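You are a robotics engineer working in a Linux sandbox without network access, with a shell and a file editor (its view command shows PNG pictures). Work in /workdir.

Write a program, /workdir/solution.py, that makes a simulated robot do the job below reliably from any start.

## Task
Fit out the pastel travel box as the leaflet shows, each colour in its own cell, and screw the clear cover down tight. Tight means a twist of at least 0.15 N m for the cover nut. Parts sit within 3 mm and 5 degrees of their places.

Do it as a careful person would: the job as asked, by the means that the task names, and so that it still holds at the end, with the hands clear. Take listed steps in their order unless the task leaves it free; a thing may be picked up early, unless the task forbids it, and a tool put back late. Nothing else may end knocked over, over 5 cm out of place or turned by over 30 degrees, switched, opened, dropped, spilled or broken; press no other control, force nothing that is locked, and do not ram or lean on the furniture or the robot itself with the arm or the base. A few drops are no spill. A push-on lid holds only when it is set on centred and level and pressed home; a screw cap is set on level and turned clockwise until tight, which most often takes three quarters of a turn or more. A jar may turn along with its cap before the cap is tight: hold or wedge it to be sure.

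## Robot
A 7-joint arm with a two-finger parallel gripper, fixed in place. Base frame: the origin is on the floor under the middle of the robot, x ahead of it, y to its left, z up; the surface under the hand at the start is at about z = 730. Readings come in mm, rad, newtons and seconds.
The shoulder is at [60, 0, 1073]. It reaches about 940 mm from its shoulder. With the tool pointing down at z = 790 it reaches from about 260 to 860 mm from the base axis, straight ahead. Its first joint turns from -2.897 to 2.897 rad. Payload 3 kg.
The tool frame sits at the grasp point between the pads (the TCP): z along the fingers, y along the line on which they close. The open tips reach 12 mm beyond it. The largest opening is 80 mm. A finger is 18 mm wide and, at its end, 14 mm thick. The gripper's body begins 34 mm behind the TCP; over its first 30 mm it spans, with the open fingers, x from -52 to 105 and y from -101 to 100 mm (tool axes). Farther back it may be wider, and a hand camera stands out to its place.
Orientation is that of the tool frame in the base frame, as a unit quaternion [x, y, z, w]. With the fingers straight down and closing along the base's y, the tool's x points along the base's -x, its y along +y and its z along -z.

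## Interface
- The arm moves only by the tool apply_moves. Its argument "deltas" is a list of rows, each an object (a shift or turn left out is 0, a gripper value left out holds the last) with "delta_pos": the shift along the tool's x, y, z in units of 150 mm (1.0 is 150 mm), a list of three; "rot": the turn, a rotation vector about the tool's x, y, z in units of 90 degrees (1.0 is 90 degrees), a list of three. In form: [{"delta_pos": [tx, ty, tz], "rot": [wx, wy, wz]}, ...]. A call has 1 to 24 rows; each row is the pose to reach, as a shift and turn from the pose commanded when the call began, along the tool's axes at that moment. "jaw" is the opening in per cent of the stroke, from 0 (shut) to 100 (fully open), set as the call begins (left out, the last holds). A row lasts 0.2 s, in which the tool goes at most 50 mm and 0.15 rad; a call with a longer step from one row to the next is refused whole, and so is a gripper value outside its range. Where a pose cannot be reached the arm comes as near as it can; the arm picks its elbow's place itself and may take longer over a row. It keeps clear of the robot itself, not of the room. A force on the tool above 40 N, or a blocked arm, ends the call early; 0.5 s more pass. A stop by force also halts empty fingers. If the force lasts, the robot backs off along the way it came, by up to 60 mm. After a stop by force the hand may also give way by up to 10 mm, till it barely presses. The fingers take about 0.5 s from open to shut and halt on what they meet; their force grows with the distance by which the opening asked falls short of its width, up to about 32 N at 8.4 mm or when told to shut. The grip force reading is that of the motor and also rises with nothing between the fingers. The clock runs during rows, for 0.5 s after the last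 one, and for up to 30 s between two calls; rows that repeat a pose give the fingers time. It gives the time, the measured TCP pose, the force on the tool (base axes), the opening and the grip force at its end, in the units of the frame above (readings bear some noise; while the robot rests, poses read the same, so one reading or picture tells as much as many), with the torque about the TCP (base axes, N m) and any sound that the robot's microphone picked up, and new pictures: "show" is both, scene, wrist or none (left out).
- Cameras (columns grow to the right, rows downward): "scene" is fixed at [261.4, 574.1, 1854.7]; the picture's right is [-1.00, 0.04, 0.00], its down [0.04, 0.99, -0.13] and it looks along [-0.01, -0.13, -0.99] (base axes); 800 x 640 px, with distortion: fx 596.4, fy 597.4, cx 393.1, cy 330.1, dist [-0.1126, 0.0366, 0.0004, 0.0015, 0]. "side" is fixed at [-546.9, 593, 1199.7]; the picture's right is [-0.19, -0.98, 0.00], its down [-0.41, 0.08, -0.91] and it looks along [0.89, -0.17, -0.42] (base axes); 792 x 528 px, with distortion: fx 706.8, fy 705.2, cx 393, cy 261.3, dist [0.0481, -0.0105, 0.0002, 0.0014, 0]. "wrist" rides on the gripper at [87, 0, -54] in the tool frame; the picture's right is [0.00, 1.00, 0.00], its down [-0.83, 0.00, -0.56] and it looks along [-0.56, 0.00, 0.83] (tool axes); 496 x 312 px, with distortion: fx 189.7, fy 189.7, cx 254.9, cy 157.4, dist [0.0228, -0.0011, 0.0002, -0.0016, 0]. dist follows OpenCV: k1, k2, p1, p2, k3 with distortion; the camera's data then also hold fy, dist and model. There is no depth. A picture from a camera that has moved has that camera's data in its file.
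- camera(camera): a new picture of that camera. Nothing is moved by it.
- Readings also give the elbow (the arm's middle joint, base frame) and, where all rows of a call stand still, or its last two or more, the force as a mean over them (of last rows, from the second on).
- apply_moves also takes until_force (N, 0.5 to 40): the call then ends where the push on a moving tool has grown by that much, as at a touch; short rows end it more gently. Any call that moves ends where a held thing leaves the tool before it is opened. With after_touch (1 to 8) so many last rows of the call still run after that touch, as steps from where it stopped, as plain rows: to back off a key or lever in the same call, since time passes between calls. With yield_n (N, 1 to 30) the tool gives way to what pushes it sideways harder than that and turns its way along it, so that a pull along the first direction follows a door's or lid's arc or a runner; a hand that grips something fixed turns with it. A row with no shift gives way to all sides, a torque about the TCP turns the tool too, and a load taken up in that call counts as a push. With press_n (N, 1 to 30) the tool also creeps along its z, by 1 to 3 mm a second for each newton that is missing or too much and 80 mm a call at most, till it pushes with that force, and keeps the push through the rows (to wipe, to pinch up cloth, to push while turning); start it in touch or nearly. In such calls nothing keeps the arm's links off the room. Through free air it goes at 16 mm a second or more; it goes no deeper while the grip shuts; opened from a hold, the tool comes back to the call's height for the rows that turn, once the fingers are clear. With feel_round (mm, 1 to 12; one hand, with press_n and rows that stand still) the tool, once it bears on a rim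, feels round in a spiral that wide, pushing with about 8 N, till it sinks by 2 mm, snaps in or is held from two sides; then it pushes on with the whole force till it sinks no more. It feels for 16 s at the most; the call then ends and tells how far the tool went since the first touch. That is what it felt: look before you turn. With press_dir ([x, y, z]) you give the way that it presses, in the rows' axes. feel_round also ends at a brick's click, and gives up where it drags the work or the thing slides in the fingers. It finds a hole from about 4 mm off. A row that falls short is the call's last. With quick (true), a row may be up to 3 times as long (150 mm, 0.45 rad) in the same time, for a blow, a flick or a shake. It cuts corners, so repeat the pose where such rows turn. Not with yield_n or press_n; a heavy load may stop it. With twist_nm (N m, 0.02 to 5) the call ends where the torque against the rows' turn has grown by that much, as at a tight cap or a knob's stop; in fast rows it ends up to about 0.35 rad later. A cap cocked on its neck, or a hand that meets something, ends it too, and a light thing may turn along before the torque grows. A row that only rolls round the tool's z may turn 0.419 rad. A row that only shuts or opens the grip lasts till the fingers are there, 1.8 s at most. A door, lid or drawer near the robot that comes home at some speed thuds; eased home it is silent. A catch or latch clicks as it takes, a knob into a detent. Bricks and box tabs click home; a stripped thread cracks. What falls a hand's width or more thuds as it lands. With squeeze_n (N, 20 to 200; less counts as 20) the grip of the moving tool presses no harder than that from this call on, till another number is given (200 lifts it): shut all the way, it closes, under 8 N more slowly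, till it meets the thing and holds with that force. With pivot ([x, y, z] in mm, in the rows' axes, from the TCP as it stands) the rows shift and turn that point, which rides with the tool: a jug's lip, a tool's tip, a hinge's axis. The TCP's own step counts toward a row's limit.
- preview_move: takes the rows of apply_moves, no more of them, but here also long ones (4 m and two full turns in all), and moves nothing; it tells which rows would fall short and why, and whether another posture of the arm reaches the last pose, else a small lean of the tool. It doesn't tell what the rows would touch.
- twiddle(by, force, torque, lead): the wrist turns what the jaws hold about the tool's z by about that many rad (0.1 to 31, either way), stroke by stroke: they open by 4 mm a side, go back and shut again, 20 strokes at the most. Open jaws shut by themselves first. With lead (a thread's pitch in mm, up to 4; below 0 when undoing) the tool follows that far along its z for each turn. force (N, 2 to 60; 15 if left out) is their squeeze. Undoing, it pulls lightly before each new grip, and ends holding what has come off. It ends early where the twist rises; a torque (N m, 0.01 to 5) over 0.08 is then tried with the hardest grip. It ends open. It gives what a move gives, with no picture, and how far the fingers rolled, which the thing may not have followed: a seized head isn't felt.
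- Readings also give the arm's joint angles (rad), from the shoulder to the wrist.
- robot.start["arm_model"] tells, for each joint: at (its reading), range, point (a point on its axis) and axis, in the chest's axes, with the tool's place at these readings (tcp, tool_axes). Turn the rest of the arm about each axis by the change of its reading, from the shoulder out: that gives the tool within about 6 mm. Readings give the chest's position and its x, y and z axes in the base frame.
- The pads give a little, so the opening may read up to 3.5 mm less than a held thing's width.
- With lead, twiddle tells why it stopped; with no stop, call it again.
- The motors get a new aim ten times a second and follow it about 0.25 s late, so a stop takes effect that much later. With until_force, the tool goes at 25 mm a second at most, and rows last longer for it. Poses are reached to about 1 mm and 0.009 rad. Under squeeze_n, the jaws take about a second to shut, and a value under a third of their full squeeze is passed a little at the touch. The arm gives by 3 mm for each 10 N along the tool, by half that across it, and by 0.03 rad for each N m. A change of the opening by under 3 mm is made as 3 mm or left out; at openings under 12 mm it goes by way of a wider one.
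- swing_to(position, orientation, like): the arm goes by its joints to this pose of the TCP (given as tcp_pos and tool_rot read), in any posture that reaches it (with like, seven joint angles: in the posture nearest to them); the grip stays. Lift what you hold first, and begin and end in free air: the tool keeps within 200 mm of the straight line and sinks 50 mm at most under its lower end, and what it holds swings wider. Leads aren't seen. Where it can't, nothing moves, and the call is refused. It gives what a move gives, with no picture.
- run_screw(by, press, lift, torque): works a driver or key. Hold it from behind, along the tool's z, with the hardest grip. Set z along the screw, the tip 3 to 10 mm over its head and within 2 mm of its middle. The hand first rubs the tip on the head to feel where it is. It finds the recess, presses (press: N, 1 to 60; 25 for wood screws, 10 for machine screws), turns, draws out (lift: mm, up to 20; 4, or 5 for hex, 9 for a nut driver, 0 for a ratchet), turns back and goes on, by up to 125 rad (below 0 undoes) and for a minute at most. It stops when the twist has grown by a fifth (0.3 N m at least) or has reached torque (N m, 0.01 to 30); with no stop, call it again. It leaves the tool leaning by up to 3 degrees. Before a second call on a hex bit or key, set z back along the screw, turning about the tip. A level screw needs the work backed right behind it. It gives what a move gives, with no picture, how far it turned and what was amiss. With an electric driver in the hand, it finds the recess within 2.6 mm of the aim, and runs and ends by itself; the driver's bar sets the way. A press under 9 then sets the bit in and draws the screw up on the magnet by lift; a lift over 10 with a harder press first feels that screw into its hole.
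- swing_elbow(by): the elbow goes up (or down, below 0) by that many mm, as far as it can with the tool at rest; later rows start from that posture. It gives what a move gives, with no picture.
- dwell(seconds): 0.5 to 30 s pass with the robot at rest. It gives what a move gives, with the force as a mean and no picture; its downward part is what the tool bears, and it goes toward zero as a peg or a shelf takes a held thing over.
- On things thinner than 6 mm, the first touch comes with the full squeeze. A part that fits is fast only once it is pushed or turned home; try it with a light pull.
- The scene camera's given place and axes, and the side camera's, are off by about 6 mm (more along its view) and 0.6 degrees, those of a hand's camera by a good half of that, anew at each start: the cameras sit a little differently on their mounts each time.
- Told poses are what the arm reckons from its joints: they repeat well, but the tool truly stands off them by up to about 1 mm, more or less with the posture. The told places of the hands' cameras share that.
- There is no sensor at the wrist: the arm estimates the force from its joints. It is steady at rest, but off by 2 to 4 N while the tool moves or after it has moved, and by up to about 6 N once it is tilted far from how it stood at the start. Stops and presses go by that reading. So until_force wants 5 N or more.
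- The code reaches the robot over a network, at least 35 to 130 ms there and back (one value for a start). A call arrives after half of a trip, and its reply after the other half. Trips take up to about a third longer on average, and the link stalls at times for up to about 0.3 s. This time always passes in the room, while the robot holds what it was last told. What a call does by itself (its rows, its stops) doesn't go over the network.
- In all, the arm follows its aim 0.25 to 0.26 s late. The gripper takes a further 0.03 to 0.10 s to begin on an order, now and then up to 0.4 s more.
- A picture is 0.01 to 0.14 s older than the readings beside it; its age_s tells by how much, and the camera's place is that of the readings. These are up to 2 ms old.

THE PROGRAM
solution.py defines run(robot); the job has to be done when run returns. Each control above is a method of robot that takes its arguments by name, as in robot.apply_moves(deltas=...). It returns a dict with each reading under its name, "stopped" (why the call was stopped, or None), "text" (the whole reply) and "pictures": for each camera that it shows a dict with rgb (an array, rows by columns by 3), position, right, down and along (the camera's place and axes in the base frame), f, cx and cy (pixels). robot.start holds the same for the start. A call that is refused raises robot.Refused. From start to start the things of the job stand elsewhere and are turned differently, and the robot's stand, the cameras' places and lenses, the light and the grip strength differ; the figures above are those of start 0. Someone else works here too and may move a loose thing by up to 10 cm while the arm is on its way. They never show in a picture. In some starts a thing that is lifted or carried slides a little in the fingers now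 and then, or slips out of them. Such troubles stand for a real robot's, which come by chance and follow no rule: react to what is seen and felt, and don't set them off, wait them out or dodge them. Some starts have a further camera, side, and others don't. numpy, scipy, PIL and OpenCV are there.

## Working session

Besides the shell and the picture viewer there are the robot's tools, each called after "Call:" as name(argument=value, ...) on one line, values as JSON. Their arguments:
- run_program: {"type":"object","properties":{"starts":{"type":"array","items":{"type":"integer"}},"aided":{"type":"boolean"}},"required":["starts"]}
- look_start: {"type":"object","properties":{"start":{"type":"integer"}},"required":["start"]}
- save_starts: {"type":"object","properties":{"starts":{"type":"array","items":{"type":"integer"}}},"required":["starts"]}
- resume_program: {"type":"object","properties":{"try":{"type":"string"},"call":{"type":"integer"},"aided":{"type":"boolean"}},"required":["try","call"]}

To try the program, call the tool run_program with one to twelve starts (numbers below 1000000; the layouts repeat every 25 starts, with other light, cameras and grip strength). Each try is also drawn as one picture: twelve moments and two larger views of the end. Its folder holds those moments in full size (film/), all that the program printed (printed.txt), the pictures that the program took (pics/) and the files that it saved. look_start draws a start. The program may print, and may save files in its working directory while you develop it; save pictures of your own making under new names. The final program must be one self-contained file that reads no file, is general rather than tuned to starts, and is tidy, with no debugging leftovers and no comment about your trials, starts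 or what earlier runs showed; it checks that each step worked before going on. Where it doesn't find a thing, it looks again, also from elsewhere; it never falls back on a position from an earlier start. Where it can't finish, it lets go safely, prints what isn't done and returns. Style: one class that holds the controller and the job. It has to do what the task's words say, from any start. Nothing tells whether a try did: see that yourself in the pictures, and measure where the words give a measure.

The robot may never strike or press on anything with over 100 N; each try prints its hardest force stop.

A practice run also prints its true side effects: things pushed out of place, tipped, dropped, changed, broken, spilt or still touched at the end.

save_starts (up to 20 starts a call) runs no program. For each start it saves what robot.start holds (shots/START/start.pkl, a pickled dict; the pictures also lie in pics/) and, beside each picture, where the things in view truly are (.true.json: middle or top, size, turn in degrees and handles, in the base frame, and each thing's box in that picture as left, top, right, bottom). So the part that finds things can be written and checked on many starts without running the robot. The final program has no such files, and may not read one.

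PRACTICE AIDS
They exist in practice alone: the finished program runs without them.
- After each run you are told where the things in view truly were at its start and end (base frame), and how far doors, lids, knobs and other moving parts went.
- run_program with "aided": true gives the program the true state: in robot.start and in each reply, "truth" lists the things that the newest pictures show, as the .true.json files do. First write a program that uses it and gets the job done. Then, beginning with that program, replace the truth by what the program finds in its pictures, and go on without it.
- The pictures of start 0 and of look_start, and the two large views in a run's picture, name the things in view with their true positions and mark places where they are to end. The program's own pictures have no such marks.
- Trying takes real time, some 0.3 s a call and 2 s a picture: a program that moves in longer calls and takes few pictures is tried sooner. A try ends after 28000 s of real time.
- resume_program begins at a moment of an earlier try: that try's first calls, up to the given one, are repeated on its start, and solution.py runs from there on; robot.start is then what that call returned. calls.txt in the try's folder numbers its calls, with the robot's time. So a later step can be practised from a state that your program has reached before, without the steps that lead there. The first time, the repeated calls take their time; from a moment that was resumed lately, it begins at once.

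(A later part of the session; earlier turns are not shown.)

```bash
cd /workdir && cat src/g_hands.py src/h_job.py; cat dev/log.py dev/off.py dev/d.sh dev/mk.sh dev/sh.py dev/ed.py
```

```text
    # ---- taking and setting down ----

    def seat(self, kind, grip, place):
        """The tool pose that puts a part at its place with that grip, if the hand has room there."""
        tips, obstacles = self.hand(kind.opening)[:2], self.fixtures()
        poses = [self.box @ place @ turn("z", yaw) @ inv(grip) for yaw in range(0, 360, kind.symmetry)]
        for pose in sorted(poses, key=lambda p: abs(self.attitude(p)[2] - self.attitude(self.aim)[2])):
            if kind is PASTEL:
                lowest = min(carry(pose @ finger, CORNERS * half)[:, 2].min() for finger, half in tips)
                pose = shift(z=self.box[2, 3] + RIM + 1.2 - lowest) @ pose
            if (angle_between(pose[:3, 2], -UP) < kind.lean and self.reaches(pose)
                    and self.room([pose], kind.opening, obstacles) > 0.5):
                return pose
        return None

    def plan_grasp(self, part, place, dearest=np.inf):
        """The best way to take a part: with room for the hand, and if possible fit for its place."""
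        kind, obstacles = part.kind, self.obstacles(part)
        obstacles = [solid for solid, gap in zip(obstacles, gaps([(part.pose, kind.half)], obstacles)[0]) if gap < 130]
        quarter = uprighting(part.pose) if kind in (SHORT, LONG) else np.eye(4)
        height, best = abs(quarter[:3, 2]) @ kind.half, None
        for cost, yaw, width, offset, level, roll, pitch in FLAT_HOLDS if height < kind.half[2] else kind.holds:
            if cost >= dearest:
                break
            side = quarter @ turn("z", yaw)
            pinch = shift(offset, 0, level) @ DOWN @ turn("y", pitch) @ shift(z=-TIP)
            tool = part.pose @ side @ shift(z=-height) @ turn("x", roll) @ shift(z=height) @ pinch
            cost += abs(self.attitude(tool)[2] - 200) / 1000 + angle_between(tool[:3, 2], -UP) / 100
            opening = width + max(10, 4 + 4 * height * abs(np.sin(np.radians(roll))))
            if cost >= dearest or not self.reaches(tool) or (gap := self.room([tool], opening, obstacles)) < 0.3:
                continue
            gap = min(gap, self.room([tool @ shift(z=-z) for z in (15, 45)], opening, obstacles))
            cost += 1.5 * max(0, 3 - gap)
            if gap >= 0.3 and cost < dearest:
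                grip = inv(side @ pinch)
                direct = width < 30 and self.seat(kind, grip, place) is not None
                cost += 4 * (not direct)
                if cost < dearest:
                    dearest, best = cost, SimpleNamespace(cost=cost, tool=tool, grip=grip, width=width,
                                                          opening=opening, direct=direct, gap=gap)
        return best

    def locate(self, part, views):
        """Correct a part's pose from close views."""
        pose, quality = self.examine(part.kind, part.pose, views, self.scenery(part))
        if quality < 0.35 or part.colour and self.misfit(self.shade(pose, views), part.colour) > 0.6:
            raise Trouble(f"the {part.kind.name} is not where it was")
        part.pose, part.quality = pose, quality

    def take(self, part, place):
        """Pick a part up; tell whether this grip will do for its place."""
        def plan():
            found = self.plan_grasp(part, place)
            if found is None:
                raise Trouble(f"the hand cannot get at the {part.kind.name}")
            return found

        grasp = self.plan_grasp(part, place)
        if grasp is None:
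            self.bring_out(part, place)
            grasp = plan()
        heading = azimuth((inv(self.bench) @ grasp.tool)[:3, 0])
        aside = 50 * (part.kind in (SHORT, LONG)) * (1 if self.attitude(grasp.tool)[2] < 200 else -1)
        self.travel(self.vantage(part.pose[:3, 3], heading + aside, 130 + part.kind.half[0] / 3),
                    jaw=grasp.opening / 0.8)
        views = [self.look()]
        self.locate(part, views)
        for _ in range(3):
            grasp = plan()
            self.travel(grasp.tool @ shift(z=-45), jaw=grasp.opening / 0.8)
            before = part.pose
            views = views[:1] + [self.look()]
            self.locate(part, views)
            correction = part.pose @ inv(before)
            if norm(rotation_of(correction)) < 3 and norm((part.pose - before)[:3, 3]) < 2:
                break
        goal = correction @ grasp.tool
        self.move(goal @ shift(z=-22))
        if self.move(goal, 5, until_force=8) and norm((goal - self.tool)[:3, 3]) > 2.5:
            raise Trouble(f"the fingers met something on their way to the {part.kind.name}")
        missed = (inv(self.tool) @ goal)[:3, 3]
        self.set_jaws(0)
        if not grasp.width - 3.5 < self.width < grasp.width + 2.5 or self.width < 1.5:
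            raise Trouble(f"the fingers did not close on the {part.kind.name}")
        self.held, self.grip = part, shift(missed[0], 0, missed[2]) @ grasp.grip
        if self.follow([goal @ shift(z=-z) for z in (3, 8, 16, 30, 45)]):
            raise Trouble(f"the {part.kind.name} did not come up")
        return grasp.direct

    def measure_grip(self, view, spread):
        """Correct where the held part sits in the fingers; give how far its corners have shifted."""
        kind = self.held.kind
        edges = kind.edges @ self.grip[:3, :3].T
        edges[:, 0] += self.grip[:3, 3]
        pose, quality = self.fit(SimpleNamespace(tone=kind.tone, edges=edges), self.tool, [view], spread)
        if quality < 0.25:
            return 0
        grip = inv(self.tool) @ pose @ self.grip
        change = norm(carry(grip, CORNERS * kind.half) - carry(self.grip, CORNERS * kind.half), axis=1).max()
        self.grip = grip
        return change

    def release(self, opening):
        """Open the fingers and draw them back."""
        self.set_jaws(opening)
        self.held = self.grip = None
        self.follow([shift(z=z) @ self.aim for z in (5, 15, 40)])

    def set_down(self, pose):
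        """Put the held part down at a pose on the bench."""
        part, goal = self.held, pose @ inv(self.grip)
        self.travel(shift(z=40) @ goal)
        self.move(shift(z=10) @ goal)
        self.move(shift(z=-3) @ goal, 3, until_force=5)
        part.pose = pose
        self.release(self.width + 9)

    def free_pose(self, poses, room):
        """The first of the poses at which the held part has room and the hand can put it."""
        kind, scenery = self.held.kind, self.scenery() + moved(self.bench, HOLDERS)
        obstacles = self.obstacles()
        for pose in poses:
            tool = pose @ inv(self.grip)
            if (self.on_table(kind, pose) and self.reaches(tool) and gaps(moved(pose, kind.solids), scenery).min() > room
                    and self.room([tool], self.width + 9, obstacles) > 0.3):
                return pose
        return None

    def park(self):
        """Set the held part down on a free and handy spot of the mat, to take it anew."""
        kind = self.held.kind
        now = self.tool @ self.grip
        quarter = uprighting(now) if kind in (SHORT, LONG) else np.eye(4)
        height, heading = abs(quarter[:3, 2]) @ kind.half, azimuth((inv(self.bench) @ now)[:3, 0])
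        here = carry(inv(self.bench), now[:3, 3])[:2]
        reach = MAT_X - 30 - kind.half[0]
        spots = sorted(product(np.arange(-reach, reach, 20), range(-170, 61, 20)),
                       key=lambda spot: norm(spot) + norm(spot - here) / 2)
        for room in (30, 18, 6):
            poses = (self.bench @ shift(x, y, height) @ turn("z", heading + yaw) @ inv(quarter)
                     for (x, y), yaw in product(spots, outward(180, 30)))
            pose = self.free_pose(poses, room)
            if pose is not None:
                return self.set_down(pose)
        raise Trouble(f"there is no room to put the {kind.name} down")

    def pusher(self, point, way, part):
        """A tool pose with the shut fingers' front at a point, and room to push from there; or None."""
        obstacles = self.obstacles(part)
        for pitch, (yaw, front) in product(outward(30, 5), ((0, 9), (180, 9), (90, 14), (270, 14))):
            pose = (shift(*(point - unit(way) * front + UP * 9 * abs(np.sin(np.radians(pitch)))))
                    @ turn("z", azimuth(way) + yaw) @ DOWN @ turn("y", pitch) @ shift(z=-TIP))
            path = [shift(*(way * t)) @ pose for t in np.linspace(0, 1, 8)]
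            if all(map(self.reaches, path)) and self.room(path, 0, obstacles) > 1.2:
                return pose
        return None

    def shove(self, pusher, way):
        """Push with the shut fingers; give how far they got."""
        self.travel(shift(z=45) @ pusher, jaw=0)
        if self.move(pusher, 5, until_force=6) and self.tool[2, 3] > pusher[2, 3] + 3:
            raise Trouble("the fingers met something on their way down")
        self.move(shift(*way) @ pusher, 4, until_force=7)
        distance = (self.tool - pusher)[:3, 3] @ unit(way)
        self.follow([shift(*(UP * up - unit(way) * back)) @ self.aim for back, up in ((2, 0), (6, 0), (8, 10), (8, 45))])
        return distance

    def bring_out(self, part, place):
        """Push a part that the hand cannot get at lengthwise into the open."""
        start, half = part.pose, part.kind.half
        others = self.scenery(part) + moved(self.bench, HOLDERS)
        for distance, sign in product((60, 100, 140, 180), (1, -1)):
            along = sign * unit(start[:3, 0] * (1, 1, 0))
            way, target = along * distance, shift(*along * distance) @ start
            if gaps([(shift(*way / 2) @ start, half + (distance / 2, 0, 0))], others).min() < 1:
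                continue
            pusher = self.pusher(start[:3, 3] - along * (half[0] + 8), way + along * 8, part)
            part.pose = target
            if pusher is not None and self.on_table(part.kind, target) and self.plan_grasp(part, place, 2.5):
                part.pose = shift(*along * max(0, self.shove(pusher, way + along * 8) - 8)) @ start
                return
            part.pose = start

    def on_table(self, kind, pose):
        x, y, _ = carry(inv(self.bench) @ pose, CORNERS * kind.half).T
        return -195 < y.min() and y.max() < 280 and -640 < x.min() and x.max() < 460

    def stand_up(self):
        """Let a divider that is held flat tip off the mat's edge, and push it upright against that edge."""
        part = self.held
        here = carry(inv(self.bench), self.tool[:3, 3])
        down = np.sign((self.tool @ self.grip)[2, 1])
        span = part.kind.half[0]
        spots = sorted(product((-1, 1), np.arange(span - 190, 280 - span, 15)),
                       key=lambda spot: abs(spot[0] * MAT_X - here[0]) / 4 + abs(spot[1]))
        poses = [self.bench @ shift(side * (MAT_X + 3), y, 2) @ turn("z", -90 * side * down) @ turn("x", 90 * down)
                 for side, y in spots]
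        pose = next((p for room in (45, 25, 10) if (p := self.free_pose(poses, room)) is not None), None)
        if pose is None:
            raise Trouble("there is no room at the mat's edge")
        x, y, _ = carry(inv(self.bench), pose[:3, 3])
        self.travel(self.vantage(pose[:3, 3], -90, 150))
        view = self.look()
        edge = self.fit(MAT, self.bench, [view], (2, 0, 0, 0, 0, 0), self.scenery())[0]
        self.measure_grip(view, (3, 0.3, 1, 0.3, 2, 0.3))
        self.set_down(edge @ inv(self.bench) @ pose)
        wall = edge @ shift(np.sign(x) * MAT_X, y, -MAT_STEP) @ turn("z", 90 - 90 * np.sign(x))
        start, way = carry(wall, (20, 0, 1.5)), -17.5 * wall[:3, 0]
        pusher = self.pusher(start, way, part)
        if pusher is None:
            raise Trouble("the hand has no room at the mat's edge")
        self.shove(pusher, way)
        part.pose = wall @ shift(2.5, 0, 8) @ turn("z", 90)

    # ---- the job ----

    def present(self, step):
        """Bring the held part just over its place; give the tool pose that seats it."""
        def goal():
            pose = self.seat(step.kind, self.grip, step.place)
            if pose is None:
                raise Trouble(f"the {step.kind.name} does not sit well in the fingers")
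            return pose

        def above(height):
            pose = goal()
            sunk = (self.box @ step.place - pose @ self.grip)[2, 3]
            return shift(z=step.kind.entry + height + sunk) @ pose

        turning = 1.5 if step.kind is COVER else 0.3
        self.travel(above(50))
        view = self.look()
        self.track_box([view])
        self.measure_grip(view, (3, 0.4, 3, 0.3, 4, turning))
        for _ in range(3):
            self.travel(above(0))
            view = self.look()
            self.track_box([view], (0.8, 0.8, 0, 0, 0, 0.3))
            if self.measure_grip(view, (2, 0.4, 2, 0.3, 3, turning)) < 2:
                break
        self.move(above(-4))
        return goal()

    def insert(self, kind, goal):
        """Lower the held part, feeling round for the opening wherever it catches."""
        for reach in (0, 1.2, 1.2, 2, 2, 3):
            if reach:
                part, angles = self.aim @ self.grip, np.radians(np.arange(22) * 50)
                radii = reach * np.minimum(1, 0.3 + np.arange(22) / 14)
                sway = 0 if kind is NUT else np.degrees(0.7 / kind.half[0])
                path = [nudge((r * np.cos(a), r * np.sin(a), -2, 0, 0, sway * r * np.sin(a * 0.45)))
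                        for a, r in zip(angles, radii)] + [shift(z=-2)]
                self.follow([part @ row @ inv(self.grip) for row in path])
            stopped = self.move(shift(z=goal[2, 3] - self.aim[2, 3] - 3) @ self.aim, 4, until_force=6)
            if self.width < 1.5:
                raise Trouble(f"the {kind.name} left the fingers")
            if not stopped or self.tool[2, 3] - goal[2, 3] < kind.slack:
                return
        self.move(shift(z=goal[2, 3] + kind.entry + 10 - self.aim[2, 3]) @ self.aim, 5)
        raise Trouble(f"the {kind.name} does not go in")

    def press(self, step, along):
        """Push on a divider's top with the shut fingers; give how far it stands proud."""
        poses = [self.box @ step.place @ shift(along, 0, 8) @ turn("z", yaw) @ DOWN @ shift(z=-TIP) for yaw in (0, 180)]
        pose = min(filter(self.reaches, poses), key=lambda p: abs(self.attitude(p)[2] - self.attitude(self.aim)[2]))
        self.travel(shift(z=28) @ pose, jaw=0)
        self.move(shift(z=14) @ pose)
        self.move(shift(z=-4) @ pose, 3, until_force=8)
        proud = self.tool[2, 3] - pose[2, 3]
        self.move(shift(z=28) @ pose)
        return proud

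    def inspect(self, step):
        """Look at a part in the box; give its pose relative to its place, or None if it is not there."""
        self.travel(self.vantage((self.box @ step.place)[:3, 3], azimuth((inv(self.bench) @ self.aim)[:3, 0]),
                                 110 + step.kind.half[0] / 2))
        views = [self.look()]
        self.track_box(views)
        pose, quality = self.fit(step.kind, self.box @ step.place, views, (2.5, 2.5, 0.5, 0.3, 0.3, 2), self.scenery())
        return inv(self.box @ step.place) @ pose if quality > 0.3 else None

    def tighten(self, step):
        """Turn a nut on its stud down till it is tight."""
        proud = 5
        for _ in range(8):
            heading = turn("z", self.attitude(self.box @ step.place @ DOWN)[1] + 180) @ DOWN
            self.travel(shift(*carry(self.box @ step.place, UP * 55)) @ heading, jaw=NUT.opening / 0.8)
            views = [self.look()]
            self.track_box(views, (5, 5, 0, 0, 0, 2))
            nut, quality = self.fit(NUT, self.box @ step.place @ shift(z=proud), views, (0.3, 0.3, 3, 0, 0, 0))
            if quality < 0.3:
                raise Trouble("the nut is not on its stud")
            proud = (nut - self.box @ step.place)[2, 3]
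            pose = shift(*carry(self.box @ step.place, UP * (max(proud, 0) + 8.5))) @ heading
            self.move(shift(z=20) @ pose)
            self.move(pose, 5, until_force=8)
            reply = self.note(self.robot.twiddle(by=25, force=15, torque=0.22, lead=1))
            self.aim = self.tool.copy()
            self.move(shift(z=30) @ self.aim, 10)
            if "twist" in (reply["stopped"] or "") and abs(reply["fingers rolled"]) < 1 and proud < 2:
                return
        raise Trouble("the nut does not get tight")

    def choose(self, step):
        """The loose part for a step; of several, the one nearest to the leaflet."""
        parts = [part for part in self.parts if part.kind is step.kind and part.colour == step.colour]
        if not parts:
            raise Trouble(f"the {step.colour or ''} {step.kind.name} is not to be seen")
        return min(parts, key=lambda part: gaps([(part.pose, np.ones(3))], moved(self.bench, LEAFLET.solids)).min())

    def install(self, step):
        kind, part = step.kind, self.choose(step)
        for _ in range(3):
            if self.take(part, step.place):
                break
            if kind in (SHORT, LONG) and abs(self.grip[1, 2]) > 0.7:
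                self.stand_up()
            else:
                self.park()
        else:
            raise Trouble(f"there is no good grip on the {kind.name}")
        goal = self.present(step)
        if kind is PASTEL:
            self.move(goal, 4, until_force=6)
        else:
            self.insert(kind, goal)
        self.release(kind.opening)
        self.parts = [other for other in self.parts if other is not part]
        if kind is NUT:
            self.tighten(step)
        elif kind in (SHORT, LONG):
            if max(abs(self.press(step, sign * kind.half[0] * 0.7)) for sign in (1, -1)) > 2:
                raise Trouble(f"the {kind.name} is not home")
        if self.inspect(step) is None:
            raise Trouble(f"the {kind.name} is not in its place")
        step.done = True

    def recover(self):
        """Empty the hand and find out anew where things are."""
        if self.held and self.width > 1.5:
            self.move(shift(z=30) @ self.aim, 10)
            self.park()
        self.held = self.grip = None
        self.set_jaws(min(80, self.width + 8))
        self.move(shift(z=60) @ self.aim, 15)
        self.regain_box()
        self.survey()

    def work(self):
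        self.find_box()
        self.survey()
        for step in self.steps:
            for attempt in range(3):
                try:
                    if attempt:
                        self.recover()
                    self.install(step)
                    break
                except Trouble as trouble:
                    print(trouble)
            else:
                return


def run(robot):
    BoxFitter(robot).work()


import pickle, time, traceback
np.set_printoptions(precision=1,suppress=True,linewidth=200)
class Dev(BoxFitter):
    def __init__(s,robot):
        s.log=[]; s.tag=''; s.t0=time.time(); s.time=0; s.calls=0; s.dbg=open('dbg.txt','w',buffering=1); s.states=[]; s.depth=0; super().__init__(robot); s.calls=0
    def p(s,*a): print(f'{s.calls:4d} {s.time:6.1f}',' '*s.depth,*a,file=s.dbg)
    def note(s,r):
        s.time=r['time_s']; s.reply=r; s.calls+=1; super().note(r)
        snd=[l for l in r['text'].split('\n') if 'sound' in l.lower()]
        if s.bench is not None and (r['stopped'] or snd or 'strokes' in r): s.p('STOP' if r['stopped'] else 'note',s.inb(s.tool),'F',s.box[:3,:3].T@s.force,'w',s.width,(r['stopped'] or '')[:90],snd or '',r.get('fingers rolled',''))
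        return r
    def look(s,camera='wrist'):
        o=s.robot.camera(camera=camera); s.calls+=1; p=o['pictures'][camera]; v=s.view_of(p,camera=='wrist'); v.n=len(s.log)
        s.log.append(dict(p,tool=s.tool,width=s.width,cam=camera,tag=s.tag,truth=o.get('truth'),time=s.time,box=s.box,grip=s.grip,held=s.held and s.held.kind.name,done=[t.done for t in s.steps])); return v
    def fmt(s,L): return f"[{L[0,3]:.1f} {L[1,3]:.1f} {L[2,3]:.1f} | {azimuth(L[:3,0]):.1f} p{np.degrees(np.arcsin(np.clip(L[2,0],-1,1))):.1f} r{np.degrees(np.arctan2(L[2,1],abs(L[2,2]))):.1f}]"
    def loc(s,T): return s.fmt(inv(s.bench)@T)
    def inb(s,T): return s.fmt(inv(s.box)@T)
    def save(s):
        pickle.dump(dict(log=s.log,box=s.box,bench=s.bench,lens=s.lens,white=s.white,start={k:v for k,v in s.robot.start.items() if k!='pictures'}),open('log.pkl','wb'))
    def snap(s):
        s.states.append(dict(call=s.calls,box=s.box,bench=s.bench,lens=s.lens,white=s.white,aim=s.aim,done=[t.done for t in s.steps],parts=[(p.kind.name,p.colour,p.pose,p.quality) for p in s.parts]))
        pickle.dump(s.states,open('states.pkl','wb'))
    def fit(s,kind,pose,views,*a,**k):
        r=super().fit(kind,pose,views,*a,**k); s.q=r[1]; return r
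    def settle(s,g):
        e=inv(g)@s.tool; c=s.calls; super().settle(g)
        if s.calls>c and (norm(e[:3,3])>2 or abs(s.joints[2])>.6): s.p('settle',s.loc(g),e[:3,3],rotation_of(e),s.joints)
    def find_box(s):
        super().find_box(); s.p('box',s.loc(s.box),'lens',s.lens[:3,3],rotation_of(s.lens))
    def survey(s):
        s.tag='survey'; super().survey(); s.p('survey',len(s.parts),'to pic',len(s.log)-1)
        for p in s.parts: s.p('   ',p.colour or p.kind.name,round(p.quality,2),s.loc(p.pose))
    def plan_grasp(s,*a):
        t=time.time(); g=super().plan_grasp(*a); s.gt=time.time()-t
        if g: s.g=g
        else: s.p('no grasp',s.loc(a[0].pose),round(s.gt,1))
        return g
    def shove(s,p,way):
        s.p('shove',s.loc(p),way@s.bench[:3,:3]); return super().shove(p,way)
    def locate(s,part,views):
        try: super().locate(part,views)
        finally: s.p('locate',[v.n for v in views],s.loc(part.pose),round(part.quality,2))
    def take(s,part,place):
        s.tag='take'
        try: return super().take(part,place)
        finally:
            if hasattr(s,'g'): s.p('take',s.loc(s.g.tool),f'gap {s.g.gap:.1f} cost {s.g.cost:.1f} direct {s.g.direct} t {s.gt:.1f} w {s.width}',s.fmt(s.grip) if s.held else '')
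    def track_box(s,views,*a):
        b=s.box
        try: super().track_box(views,*a)
        finally: s.p('box',[v.n for v in views],s.fmt(inv(b)@s.box),round(s.q,2))
    def measure_grip(s,view,*a):
        r=super().measure_grip(view,*a); s.p('grip',view.n,s.fmt(s.grip),round(s.q,2),round(r,1)); return r
    def present(s,step):
        s.tag='present'; g=super().present(step); s.p('goal',s.inb(g),'off',s.fmt(inv(g)@s.tool)); return g
    def press(s,*a):
        r=super().press(*a); s.p('proud',round(r,1)); return r
    def inspect(s,step):
        s.tag='inspect'; r=super().inspect(step); s.p('inspect',len(s.log)-1,r is not None and s.fmt(r),round(s.q,2)); return r
    def set_down(s,pose):
        s.p('set down',s.loc(pose)); super().set_down(pose)
    def install(s,step):
        s.snap(); s.p('==',s.steps.index(step) if False else [t is step for t in s.steps].index(True),step.colour or step.kind.name,f'real {time.time()-s.t0:.0f}'); s.depth=2
        try: super().install(step)
        except Trouble as t: s.p('TROUBLE',t); raise
        finally: s.depth=0
    def recover(s):
        s.p('== recover'); s.tag='recover'
        try: super().recover()
        except Trouble as t: s.p('TROUBLE',t); raise
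def run(robot):
    s=Dev(robot)
    try: s.work()
    except Exception: s.p(traceback.format_exc()); raise
    finally: s.save(); print('done',sum(t.done for t in s.steps),'real',round(time.time()-s.t0))
import sys,pickle,json,glob,time; sys.path.insert(0,'/workdir'); sys.path.insert(0,'/workdir/dev')
from main import *
from sheet import sheet
np.set_printoptions(precision=1,suppress=True,linewidth=200)
KN={k.name:k for k in KINDS}
def load(path):
    if not path.startswith('/'): path='/workdir/runs/'+path
    D=pickle.load(open(path+'/log.pkl','rb')); f=BoxFitter(SimpleNamespace(start=D['start'])); f.path=path
    f.box,f.bench,f.lens=D['box'],D['bench'],D['lens']; V=[]; f.aim=f.tool
    if 'leaflet' in D: f.bench=D['leaflet']@shift(19.3,-152.6)
    for i,l in enumerate(D['log']):
        f.tool=l['tool']; f.width=l['width']; v=f.view_of(l,l['cam']=='wrist'); v.tag=l['tag']; v.truth=l['truth']; v.n=i; v.rgb=l['rgb']; v.l=l; V.append(v)
    f.D=D
    if 'white' in D: f.white=D['white']
    else: w=np.median(f.colours(V[2:12],f.box@shift(z=9),(110,35)),0); f.white=w/w.mean()
    return f,V
def state(f,i):
    S=pickle.load(open(f.path+'/states.pkl','rb'))[i]; f.box,f.aim=S['box'],S['aim']
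    for t,d in zip(f.steps,S['done']): t.done=d
    f.parts=[SimpleNamespace(kind=KN[n],colour=c,pose=p,quality=q) for n,c,p,q in S['parts']]
def at(f,v):
    f.tool=f.aim=v.l['tool']; f.width=v.l['width']; f.box=v.l['box']; f.grip=v.l['grip']; f.held=v.l['held'] and SimpleNamespace(kind=KN[v.l['held']],colour=None)
    for t,d in zip(f.steps,v.l['done']): t.done=d
def truths(V):
    T=[]
    for v in V:
        for t in v.truth or []:
            if not any(u['name']==t['name'] and norm(np.subtract(u['centre'],t['centre']))<8 for u in T): T.append(t)
    return T
def fmt(L): return f"[{L[0,3]:.1f} {L[1,3]:.1f} {L[2,3]:.1f} | {azimuth(L[:3,0]):.1f} p{np.degrees(np.arcsin(np.clip(L[2,0],-1,1))):.1f} r{np.degrees(np.arctan2(L[2,1],abs(L[2,2]))):.1f}]"
def loc(s,T): return fmt(inv(s.bench)@T)
def draw(f,v,items,sc=2):
    im=cv2.resize(v.rgb,None,fx=sc,fy=sc,interpolation=cv2.INTER_CUBIC)
    for kind,pose in items:
        e=kind.edges; c=inv(pose)@f.eye(v); fa=(np.einsum("nfk,nk->nf", e[:, 4:], c[:3, 3] - e[:, 0]) > 0).any(1)
        px,ok=f.sight(v,carry(pose,e[:,0]))
        for p in px[ok&fa]: cv2.circle(im,tuple(np.round(((p+.5)*sc-.5)*16).astype(int)),10,(0,255,0),-1,cv2.LINE_AA,4)
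    return im
RUNS={int(p.split('start')[1]):p for p in sorted(glob.glob('/workdir/runs/009_*')+glob.glob('/workdir/runs/010_*'))}
#!/bin/bash
# d.sh run [from-pattern] [lines]
grep -v '^.\{12\}     [a-z]' /workdir/runs/$1/dbg.txt | sed 's/stopped in row \([0-9]*\): the force on the tool changed.*/row \1/' | cut -c1-150 | awk -v p="$2" 'f||$0~p{f=1;print}' | head -${3:-60}
#!/bin/bash
# mk.sh [dev files...] : builds main.py from src and solution.py = main + dev files
cd /workdir; cat src/*.py > main.py; cat main.py "$@" > solution.py
import sys,pickle; sys.path.insert(0,'/workdir/dev')
from sheet import sheet
L=pickle.load(open(sys.argv[1]+'/log.pkl','rb'))['log']; idx=eval(sys.argv[2]); cols=int(sys.argv[3]); sc=float(sys.argv[4])
sheet([L[i]['rgb'] for i in idx],'/tmp/a.png',cols,sc,[f"{i} {L[i].get('tag','')}" for i in idx])
def sub(path,old,new,n=1):
    path='/workdir/'+path; s=open(path).read(); assert old in s,(path,old); open(path,'w').write(s.replace(old,new) if n==0 else s.replace(old,new,n))
def between(path,a,b,new):
    path='/workdir/'+path; s=open(path).read(); i=s.index(a); j=s.index(b,i+1) if b else len(s); open(path,'w').write(s[:i]+new+s[j:])
```

```bash
cd /workdir && dev/d.sh 020_start0 "== 5" 230 | cut -c1-130
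```

```text
 212  313.6  == 5 yellow real 227
 214  316.2    locate [59] [-293.0 -20.8 9.5 | -0.8 p0.0 r0.0] 0.8
 216  318.0    locate [59, 60] [-293.0 -20.7 9.7 | -1.1 p-0.0 r0.0] 0.67
 220  323.2    take [-293.0 -20.8 24.0 | -0.8 p0.0 r-0.0] gap 12.0 cost 0.0 direct True t 0.0 w 18.2 [0.2 -0.0 14.2 | 0.0 p0.0 r-0
 222  325.1    box [61] [0.7 0.1 0.0 | -0.0 p0.0 r0.0] 0.49
 222  325.1    grip 61 [1.6 0.7 14.0 | 0.1 p-2.9 r0.1] 0.6 2.5
 224  326.4    box [62] [-0.2 -0.4 0.0 | 0.0 p0.0 r0.0] 0.57
 224  326.4    grip 62 [1.7 0.8 13.2 | 0.1 p-3.8 r0.1] 0.65 1.2
 225  327.3    goal [-96.8 38.8 43.8 | 0.1 p-3.8 r-0.1] off [-1.3 0.0 -13.9 | 0.1 p-0.2 r-0.2]
 230  331.8    box [63] [-0.0 0.6 0.0 | 0.0 p0.0 r0.0] 0.52
 230  331.8    inspect 63 [-1.9 -0.4 -0.1 | -0.4 p-0.0 r-0.0] 0.53
 230  331.8  == 6 orange real 239
 232  335.1    locate [64] [-326.2 -152.5 9.6 | 102.4 p-0.0 r-0.0] 0.78
 234  336.8    locate [64, 65] [-326.1 -152.5 9.6 | 102.4 p0.0 r-0.0] 0.69
 238  341.9    take [-326.2 -152.5 24.1 | -77.6 p0.0 r-0.0] gap 12.1 cost 0.0 direct True t 0.0 w 18.2 [0.3 -0.0 14.6 | 180.0 p0.0
 240  345.7    box [66] [-0.4 0.0 0.0 | 0.1 p0.0 r0.0] 0.55
 240  345.7    grip 66 [1.1 -0.4 12.9 | 180.0 p3.5 r0.0] 0.62 3.5
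 242  347.0    box [67] [-0.1 -0.2 0.0 | -0.1 p0.0 r0.0] 0.51
 242  347.0    grip 67 [1.7 -0.7 12.3 | 179.9 p4.0 r0.0] 0.62 1.2
 243  347.9    goal [-31.2 38.7 43.8 | 179.9 p-4.0 r0.1] off [-1.4 -0.1 -13.2 | -0.1 p-0.1 r0.3]
 248  353.1    box [68] [0.1 0.1 0.0 | -0.1 p0.0 r0.0] 0.55
 248  353.1    inspect 68 [2.3 -0.1 -0.0 | -0.0 p-0.0 r0.0] 0.68
 248  353.1  == 7 red real 252
 250  356.4    locate [69] [-232.2 -173.6 9.6 | 74.5 p0.0 r-0.0] 0.77
 252  358.0    locate [69, 70] [-232.0 -173.6 9.6 | 74.7 p0.0 r-0.0] 0.64
 256  363.2    take [-232.2 -173.6 24.1 | -105.5 p-0.0 r-0.0] gap 12.1 cost 0.1 direct True t 0.0 w 18.2 [-0.3 -0.0 14.0 | 180.0 p
 258  366.3    box [71] [-0.3 0.1 0.0 | 0.1 p0.0 r0.0] 0.55
 258  366.3    grip 71 [-0.1 -0.3 12.5 | 180.0 p3.3 r0.0] 0.65 3.1
 260  367.5    box [72] [0.1 -0.1 0.0 | 0.0 p0.0 r0.0] 0.52
 260  367.5    grip 72 [0.3 -0.5 12.1 | 179.9 p3.4 r0.0] 0.66 0.6
 261  368.4    goal [31.6 38.5 43.7 | 179.9 p-3.4 r0.0] off [-0.7 0.6 -12.4 | 0.1 p-0.2 r-0.0]
 266  373.4    box [73] [0.4 0.2 0.0 | -0.1 p0.0 r0.0] 0.57
 266  373.4    inspect 73 [1.4 0.3 -0.0 | -0.4 p-0.0 r0.0] 0.67
 266  373.4  == 8 pink real 264
 268  378.5    locate [74] [-415.6 -28.8 8.1 | 135.4 p-1.5 r-0.7] 0.62
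 270  379.8    locate [74, 75] [-415.2 -29.3 8.7 | 135.4 p3.2 r-0.5] 0.57
 272  381.0    locate [74, 76] [-415.1 -29.4 9.0 | 135.5 p2.7 r-0.4] 0.53
 276  386.4    take [-414.7 -29.9 23.2 | -44.6 p-3.2 r-0.5] gap 10.6 cost 0.0 direct True t 0.0 w 18.2 [-0.0 -0.0 14.2 | 180.0 p0.
 278  391.0    box [77] [-0.4 0.0 0.0 | 0.0 p0.0 r0.0] 0.55
 278  391.0    grip 77 [0.8 -0.4 11.9 | 180.0 p5.2 r0.0] 0.62 4.9
 280  392.3    box [78] [0.1 -0.1 0.0 | 0.0 p0.0 r0.0] 0.53
 280  392.3    grip 78 [1.1 -0.5 11.4 | -180.0 p5.8 r0.0] 0.59 0.9
 281  393.1    goal [96.0 38.5 44.1 | 180.0 p-5.8 r0.0] off [-0.8 -0.0 -11.6 | 0.1 p0.0 r-0.3]
 286  397.6    box [79] [-0.3 0.3 0.0 | -0.1 p0.0 r0.0] 0.49
 286  397.6    inspect 79 [1.3 0.2 -0.1 | -0.2 p0.0 r-0.0] 0.61
 286  397.6  == 9 green real 279
 288  402.1    locate [80] [-390.3 -155.7 9.7 | 112.1 p0.0 r0.0] 0.67
 290  403.8    locate [80, 81] [-390.2 -155.8 9.7 | 112.1 p0.0 r-0.0] 0.58
 294  408.9    take [-390.3 -155.7 24.2 | -67.9 p-0.0 r0.0] gap 12.2 cost 0.0 direct True t 0.0 w 18.2 [0.4 -0.0 14.5 | 180.0 p0.0
 296  412.9    box [82] [0.6 -0.6 0.0 | -0.0 p0.0 r0.0] 0.55
 296  412.9    grip 82 [0.2 -0.1 13.6 | 180.0 p2.4 r0.0] 0.63 2.0
 298  414.2    box [83] [0.3 0.2 0.0 | 0.0 p0.0 r0.0] 0.6
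 298  414.2    grip 83 [0.9 -0.0 12.4 | 180.0 p2.9 r0.0] 0.59 1.7
 299  415.1    goal [-95.8 0.0 43.6 | 180.0 p-2.9 r0.0] off [-1.4 0.4 -12.9 | 0.0 p0.2 r0.1]
 304  420.2    box [84] [-0.5 -0.0 0.0 | 0.0 p0.0 r0.0] 0.54
 304  420.2    inspect 84 [2.2 -0.0 -0.1 | -0.1 p-0.0 r0.0] 0.62
 304  420.2  == 10 teal real 293
 306  423.6    locate [85] [-268.7 182.5 9.2 | 131.8 p-0.0 r-0.0] 0.65
 308  425.7    locate [85, 86] [-268.3 182.6 9.3 | 132.0 p-0.0 r-0.1] 0.62
 312  431.4    take [-277.8 174.4 23.0 | -138.2 p-20.0 r-0.0] gap 8.5 cost 6.7 direct False t 0.7 w 49.0 [-6.2 -0.0 16.6 | 90.0 p0
 312  431.4    set down [-205.0 -30.0 9.5 | 101.8 p0.0 r0.0]
 315  436.4    STOP [-215.4 -33.0 22.5 | -168.0 p-20.2 r-0.1] F [ 1.1 -1.5  0.9] w 49.0 row 5
 319  442.4    locate [87] [-204.7 -30.2 9.5 | 101.6 p-0.0 r0.0] 0.77
 321  444.0    locate [87, 88] [-204.5 -30.2 9.3 | 101.7 p-0.0 r-0.0] 0.63
 325  449.4    take [-204.7 -30.2 24.0 | -78.4 p0.0 r0.0] gap 4.5 cost 0.0 direct True t 0.0 w 18.2 [-0.0 -0.0 13.9 | 180.0 p0.0 r
 327  453.7    box [89] [0.2 -0.0 0.0 | 0.0 p0.0 r0.0] 0.49
 327  453.7    grip 89 [-0.4 -0.4 13.8 | 180.0 p2.5 r0.0] 0.66 1.5
 329  455.0    box [90] [-0.3 0.1 0.0 | -0.1 p0.0 r0.0] 0.53
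 329  455.0    grip 90 [0.6 -0.4 12.7 | 179.9 p3.6 r0.0] 0.66 2.0
 330  455.9    goal [-32.2 0.4 43.8 | 179.9 p-3.6 r0.0] off [-0.9 0.6 -13.5 | -0.0 p-0.2 r-0.1]
 335  461.0    box [91] [0.2 -0.1 0.0 | 0.1 p0.0 r0.0] 0.52
 335  461.0    inspect 91 [2.0 0.4 -0.0 | -0.3 p-0.0 r0.0] 0.67
 335  461.0  == 11 blue real 319
 337  465.5    locate [92] [-355.2 -15.5 9.6 | 96.2 p-0.0 r0.0] 0.77
 339  467.2    locate [92, 93] [-355.2 -15.4 9.8 | 96.4 p-0.0 r0.0] 0.65
 343  472.3    take [-355.2 -15.5 24.1 | -83.8 p0.0 r0.0] gap 12.1 cost 0.0 direct True t 0.0 w 18.2 [0.0 -0.0 14.3 | 180.0 p0.0 r
 345  475.9    box [94] [0.1 0.0 0.0 | -0.0 p0.0 r0.0] 0.52
 345  475.9    grip 94 [-0.3 -0.4 13.2 | 180.0 p2.9 r0.1] 0.64 2.6
 347  477.2    box [95] [-0.1 -0.9 0.0 | 0.0 p0.0 r0.0] 0.46
 347  477.2    grip 95 [0.6 -0.9 12.7 | 179.9 p3.7 r0.1] 0.62 1.4
 348  478.0    goal [31.7 0.9 43.8 | 179.9 p-3.7 r0.1] off [-0.9 0.1 -13.5 | -0.2 p-0.1 r-0.0]
 353  483.1    box [96] [-0.0 1.0 0.0 | -0.0 p0.0 r0.0] 0.53
 353  483.1    inspect 96 [1.6 -0.3 -0.1 | -0.1 p-0.0 r0.0] 0.64
 353  483.1  == 12 purple real 332
 356  490.3    locate [97] [-210.7 38.9 9.6 | -4.5 p0.0 r0.0] 0.7
 358  492.1    locate [97, 98] [-210.7 39.1 9.9 | -4.3 p-0.0 r0.0] 0.59
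 362  497.2    take [-210.7 38.9 24.1 | -4.5 p0.0 r-0.0] gap 12.1 cost 0.0 direct True t 0.0 w 18.2 [0.1 -0.0 14.3 | 0.0 p0.0 r-0.
 364  499.6    box [99] [0.0 0.2 0.0 | 0.0 p0.0 r0.0] 0.59
 364  499.6    grip 99 [0.2 0.6 14.7 | 0.1 p-2.8 r0.0] 0.59 1.7
 366  500.9    box [100] [0.2 -0.1 0.0 | 0.0 p0.0 r0.0] 0.57
 366  500.9    grip 100 [0.9 0.6 13.9 | 0.1 p-3.0 r0.0] 0.6 1.1
 367  501.7    goal [95.8 0.6 43.7 | 0.1 p-3.0 r-0.0] off [-0.4 -0.0 -15.1 | 0.1 p-0.1 r0.3]
 372  506.6    box [101] [-0.1 -1.0 0.0 | -0.0 p0.0 r0.0] 0.55
 372  506.6    inspect 101 [-1.9 0.7 -0.1 | -0.0 p0.0 r-0.0] 0.64
 372  506.6  == 13 white real 347
 374  509.9    locate [102] [-269.9 -84.7 9.5 | 124.3 p0.0 r0.0] 0.56
 376  511.5    locate [102, 103] [-270.0 -84.8 9.7 | 123.9 p0.0 r0.0] 0.49
 380  517.0    take [-269.9 -84.7 24.0 | -55.7 p-0.0 r0.0] gap 12.0 cost 0.0 direct True t 0.0 w 18.2 [0.2 -0.0 14.7 | 180.0 p0.0 
 382  519.3    box [104] [-0.0 0.5 0.0 | -0.1 p0.0 r0.0] 0.58
 382  519.3    grip 104 [0.6 0.6 14.1 | -179.9 p3.4 r-0.1] 0.53 2.4
 384  520.6    box [105] [0.3 0.0 0.0 | 0.1 p0.0 r0.0] 0.55
 384  520.6    grip 105 [1.3 0.4 14.2 | -179.9 p3.7 r-0.0] 0.63 0.8
 385  521.5    goal [-96.4 -37.6 43.8 | 0.1 p-3.7 r-0.0] off [-0.8 -0.3 -14.6 | 0.0 p-0.3 r-0.1]
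 390  526.1    box [106] [0.2 -0.1 0.0 | 0.0 p0.0 r0.0] 0.54
 390  526.1    inspect 106 [-1.4 0.1 -0.0 | -0.0 p-0.0 r-0.0] 0.52
 390  526.1  == 14 grey real 360
 392  528.8    locate [107] [-328.6 97.0 9.5 | 118.8 p0.0 r-0.0] 0.49
 394  530.1    locate [107, 108] [-328.7 96.9 9.5 | 118.9 p0.1 r-0.0] 0.42
 398  535.7    take [-328.6 97.0 24.0 | -61.2 p-0.0 r-0.0] gap 12.0 cost 0.0 direct True t 0.0 w 18.2 [0.7 -0.0 14.8 | 180.0 p0.0 
 400  538.2    box [109] [-0.9 0.7 0.0 | -0.1 p0.0 r0.0] 0.58
 400  538.2    grip 109 [2.8 0.1 10.9 | -180.0 p4.1 r-0.0] 0.5 6.3
 402  539.5    box [110] [0.0 -0.3 0.0 | -0.2 p0.0 r0.0] 0.53
 402  539.5    grip 110 [1.7 0.5 10.4 | -179.9 p1.6 r-0.0] 0.45 2.3
 404  540.6    box [111] [0.4 -0.2 0.0 | 0.1 p0.0 r0.0] 0.58
 404  540.6    grip 111 [1.8 0.7 10.4 | -179.8 p0.6 r-0.1] 0.51 0.5
 405  541.5    goal [-33.6 -37.3 43.3 | 0.2 p-0.6 r-0.1] off [-0.1 -0.9 -12.0 | -0.1 p0.1 r-0.1]
 410  545.9    box [112] [0.1 -0.1 0.0 | 0.1 p0.0 r0.0] 0.53
 410  545.9    inspect 112 [-4.0 1.0 0.0 | 1.1 p0.0 r0.0] 0.47
 410  545.9  == 15 brown real 374
 412  550.4    locate [113] [-451.6 -112.0 1.3 | 78.3 p-0.0 r0.0] 0.68
 414  552.1    locate [113, 114] [-451.4 -112.1 1.1 | 78.2 p0.0 r-0.0] 0.62
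 418  557.3    take [-451.6 -112.0 15.8 | -101.7 p0.0 r0.0] gap 3.8 cost 0.1 direct True t 0.0 w 18.2 [-0.1 -0.0 14.3 | 180.0 p0.0
 420  560.7    box [115] [-0.3 0.4 0.0 | -0.0 p0.0 r0.0] 0.6
 420  560.7    grip 115 [0.4 -0.2 13.8 | 180.0 p2.1 r0.0] 0.57 1.7
 422  562.0    box [116] [-0.0 -0.4 0.0 | -0.1 p0.0 r0.0] 0.58
 422  562.0    grip 116 [0.5 -0.5 13.4 | 179.9 p3.0 r0.0] 0.49 0.9
 423  562.9    goal [31.8 -37.5 43.7 | 179.9 p-3.0 r0.0] off [-0.6 -0.1 -14.4 | -0.1 p-0.2 r-0.1]
 428  568.0    box [117] [0.4 0.5 0.0 | 0.1 p0.0 r0.0] 0.65
 428  568.0    inspect 117 [0.9 0.2 -0.1 | 0.3 p-0.0 r0.0] 0.56
 428  568.0  == 16 black real 388
 431  575.0    locate [118] [-277.9 35.3 9.6 | 168.7 p0.0 r-0.0] 0.72
 433  576.7    locate [118, 119] [-277.9 35.4 9.7 | 168.6 p0.0 r-0.0] 0.59
 437  581.8    take [-277.9 35.3 24.1 | -11.3 p-0.0 r-0.0] gap 12.1 cost 0.0 direct True t 0.0 w 18.2 [0.2 -0.0 15.0 | 180.0 p0.0 
 439  585.2    box [120] [-0.3 0.0 0.0 | -0.0 p0.0 r0.0] 0.63
 439  585.2    grip 120 [-0.9 0.9 13.7 | -179.9 p1.1 r-0.1] 0.47 2.4
 441  586.5    box [121] [0.1 0.0 0.0 | 0.0 p0.0 r0.0] 0.58
 441  586.5    grip 121 [0.2 0.8 12.2 | -179.9 p-0.4 r-0.1] 0.37 2.5
 443  587.5    box [122] [0.1 -0.2 0.0 | -0.0 p0.0 r0.0] 0.62
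 443  587.5    grip 122 [0.9 0.9 10.8 | -179.8 p-2.6 r-0.1] 0.37 2.6
 445  588.6    box [123] [-0.1 0.2 0.0 | 0.0 p0.0 r0.0] 0.62
 445  588.6    grip 123 [1.6 0.7 9.2 | -179.8 p-8.5 r-0.1] 0.42 4.5
 446  589.5    goal [93.1 -37.3 44.4 | 0.2 p8.5 r-0.1] off [1.1 -0.8 -9.3 | -0.3 p-0.2 r-0.0]
 451  593.9    box [124] [0.2 -0.3 0.0 | -0.0 p0.0 r0.0] 0.58
 451  593.9    inspect 124 [0.1 0.7 0.1 | 0.4 p0.0 r-0.0] 0.63
 451  593.9  == 17 cover real 406
 453  595.9    locate [125] [283.0 -0.3 2.7 | 89.9 p0.2 r0.0] 0.7
 455  597.6    locate [125, 126] [283.1 -0.6 2.5 | 89.9 p0.2 r0.1] 0.67
 459  602.8    take [283.0 -0.3 21.7 | -8.1 p-0.0 r-0.2] gap 9.7 cost 0.1 direct True t 0.0 w 21.7 [0.6 -0.0 19.5 | -98.0 p-0.0 r0
 461  606.6    box [127] [-0.2 0.1 0.0 | 0.0 p0.0 r0.0] 0.59
 461  606.6    grip 127 [-0.5 0.1 24.4 | -98.0 p0.1 r-1.4] 0.59 6.8
 463  607.8    box [128] [-0.0 -0.2 0.0 | 0.1 p0.0 r0.0] 0.59
 463  607.8    grip 128 [-1.2 0.3 24.8 | -97.9 p0.1 r-2.6] 0.6 2.0
 464  608.7    goal [-0.1 0.1 56.8 | 82.1 p2.5 r-0.4] off [1.4 -1.0 -23.6 | 0.2 p0.2 r-0.0]
 465  609.9    STOP [-0.3 0.8 76.6 | 81.9 p2.3 r-0.4] F [ 0.8 -0.2 -2.7] w 21.7 row 3
 467  616.5    STOP [-0.1 0.5 68.2 | 82.3 p2.7 r0.2] F [ 0.5  0.2 -3.4] w 21.7 row 4
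 469  622.8    STOP [-0.1 0.8 67.7 | 81.8 p2.6 r-0.1] F [ 0.1 -0.7 -1.5] w 21.7 row 3
 471  629.6    STOP [-0.1 0.5 56.9 | 82.2 p2.5 r-0.7] F [ 0.5 -0.1 -1.4] w 21.7 row 3
 475  633.6    box [129] [0.2 1.8 0.0 | 0.3 p0.0 r0.0] 0.53
 475  633.6    inspect 129 [-0.7 -0.2 0.2 | 0.2 p-0.1 r0.0] 0.68
 475  633.6  == 18 nut real 445
 478  640.8    locate [130] [409.2 -18.9 6.9 | 0.0 p-0.0 r0.0] 0.74
 480  642.3    locate [130, 131] [409.2 -18.8 7.4 | 0.0 p0.0 r0.0] 0.7
 484  647.7    take [409.2 -18.9 15.2 | -110.0 p-0.0 r0.0] gap 3.2 cost 0.0 direct True t 0.1 w 24.7 [0.3 0.0 7.8 | -110.0 p-0.0 r
 486  650.0    box [132] [-0.2 -0.0 0.0 | 0.3 p0.0 r0.0] 0.59
 486  650.0    grip 132 [0.6 0.3 7.1 | -110.0 p0.6 r1.6] 0.63 1.3
 488  651.3    box [133] [0.1 -0.2 0.0 | -0.1 p0.0 r0.0] 0.56
 488  651.3    grip 133 [0.4 0.5 6.9 | -110.0 p0.6 r1.5] 0.61 0.4
 489  652.2    goal [144.5 0.3 47.9 | -80.0 p-1.6 r-0.0] off [-0.6 -0.3 -19.8 | -0.0 p0.2 r-0.1]
 490  653.8    STOP [144.5 0.1 54.7 | -80.0 p-1.8 r-0.0] F [ 0.2 -0.5  1.3] w 24.7 row 5
 494  657.7    box [134] [0.4 0.5 0.0 | -0.1 p0.0 r0.0] 0.59
 497  720.3    note [144.7 -1.3 52.3 | 115.9 p0.6 r-0.1] F [ 0.1 -0.5  0.4] w 37.2   18.151
 501  728.4    settle [144.3 3.7 96.0 | -103.5 p0.0 r0.0] [ 1.2 -0.9 11.9] [ -0.6   0.3 164.5] [ 0.5  0.4  0.   2.2 -0.   0.5 -0. 
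 502  728.4    box [135] [0.0 0.0 0.0 | -0.0 p0.0 r0.0] 0.16
 502  728.4    TROUBLE the box is not where it was
 502  728.4  == recover
 542  770.9  survey 1 to pic 154
 542  770.9  == 18 nut real 560
 544  779.5    locate [155] [416.5 48.4 9.5 | -0.0 p1.6 r3.2] 0.62
 546  781.0    locate [155, 156] [416.4 48.3 9.1 | 0.2 p0.8 r-0.4] 0.6
 548  782.5    locate [155, 157] [416.2 48.0 9.7 | 0.3 p0.6 r-0.5] 0.61
 552  787.9    take [416.3 48.3 17.4 | -99.8 p0.3 r-0.9] gap 4.8 cost 0.0 direct True t 0.0 w 24.7 [0.7 0.0 8.6 | -100.0 p-0.0 r0.
 554  790.4    box [158] [-0.3 0.0 0.0 | -0.1 p0.0 r0.0] 0.46
 554  790.4    grip 158 [-0.8 0.5 10.0 | -100.0 p0.3 r1.6] 0.65 2.6
 556  791.7    box [159] [-0.2 -0.2 0.0 | -0.0 p0.0 r0.0] 0.36
 556  791.7    grip 159 [-1.0 0.7 10.0 | -100.0 p0.3 r1.2] 0.63 0.3
 557  792.6    goal [145.0 -0.9 51.0 | -70.0 p-1.2 r-0.1] off [-0.2 -0.4 -20.5 | -0.1 p0.1 r0.2]
 558  793.7    STOP [145.7 -1.1 68.6 | -69.9 p-1.3 r-0.3] F [-1.4  0.3 -0.5] w 24.7 row 3
 560  799.9    STOP [145.6 -0.4 68.5 | -69.9 p-1.4 r-0.2] F [ 0.2  0.6 -1. ] w 24.7 row 2
 562  806.1    STOP [145.6 -1.0 68.5 | -69.9 p-1.4 r-0.2] F [-0.4  0.1 -0.2] w 24.7 row 2
 564  812.2    STOP [145.5 -1.5 68.8 | -69.9 p-1.3 r-0.3] F [0.4 0.  2.1] w 24.7 row 2
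 566  818.4    STOP [146.0 -1.7 68.4 | -70.0 p-1.3 r-0.3] F [ 1.  -1.4  0.8] w 24.7 row 2
 568  824.6    STOP [146.0 -1.9 68.3 | -70.0 p-1.3 r-0.3] F [ 1.6 -0.2  0.8] w 24.7 row 2
 569  826.4    TROUBLE the nut does not go in
 569  826.4  == recover
 570  827.8  set down [162.2 -10.0 7.0 | 88.0 p0.0 r0.0]
 572  832.0  settle [163.5 -9.6 57.0 | -12.0 p-1.2 r-0.1] [ 0.   0.6 -9.3] [-0.   0.1  0.2] [ 0.5  0.5  0.   2.2  0.   0.5 -1.7]
 574  834.4  STOP [204.5 0.5 17.9 | -10.1 p-1.1 r0.2] F [ 0.7  0.8 -0.3] w 24.7 row 5
 616  882.8  survey 1 to pic 178
 616  882.8  == 18 nut real 666
 618  888.6    locate [179] [161.6 -9.9 7.3 | 0.0 p-0.0 r0.0] 0.51
 620  889.9    locate [179, 180] [161.3 -9.7 7.6 | 0.0 p-0.0 r-0.0] 0.6
 624  895.2    take [161.6 -9.9 15.6 | -40.0 p-0.0 r0.0] gap 3.6 cost 0.0 direct True t 0.0 w 23.2 [-0.0 0.0 8.0 | -40.0 p-0.0 r-0
 626  896.6    box [181] [0.0 0.1 0.0 | 0.0 p0.0 r0.0] 0.62
 626  896.6    grip 181 [0.3 0.5 7.3 | -40.0 p-1.2 r1.0] 0.56 1.4
 628  897.9    box [182] [-0.4 0.1 0.0 | -0.1 p0.0 r0.0] 0.52
 628  897.9    grip 182 [0.4 0.6 7.1 | -40.0 p-1.3 r1.1] 0.56 0.3
 629  898.7    goal [144.2 0.6 48.1 | -40.0 p-1.7 r0.0] off [-0.3 -0.6 -19.9 | -0.1 p-0.2 r0.2]
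 630  899.8    STOP [144.7 0.9 66.6 | -39.9 p-1.5 r-0.1] F [-0.4 -0.3  1.5] w 23.2 row 2
 632  906.0    STOP [144.9 1.0 66.5 | -39.9 p-1.4 r0.0] F [-0.6  1.1 -1.5] w 23.2 row 2
 634  912.2    STOP [144.5 1.0 66.5 | -39.9 p-1.4 r0.0] F [-0.2 -0.1 -0.1] w 23.2 row 2
 636  918.4    STOP [144.9 1.0 66.4 | -39.9 p-1.4 r0.0] F [-1.1 -0.   0.2] w 23.2 row 2
 638  924.5    STOP [144.7 1.1 66.3 | -39.9 p-1.4 r-0.1] F [ 0.3 -1.2 -1. ] w 23.2 row 2
 640  930.7    STOP [144.4 0.5 66.3 | -39.9 p-1.4 r0.0] F [-0.3 -1.5  1.8] w 23.2 row 2
 641  932.5    TROUBLE the nut does not go in
```

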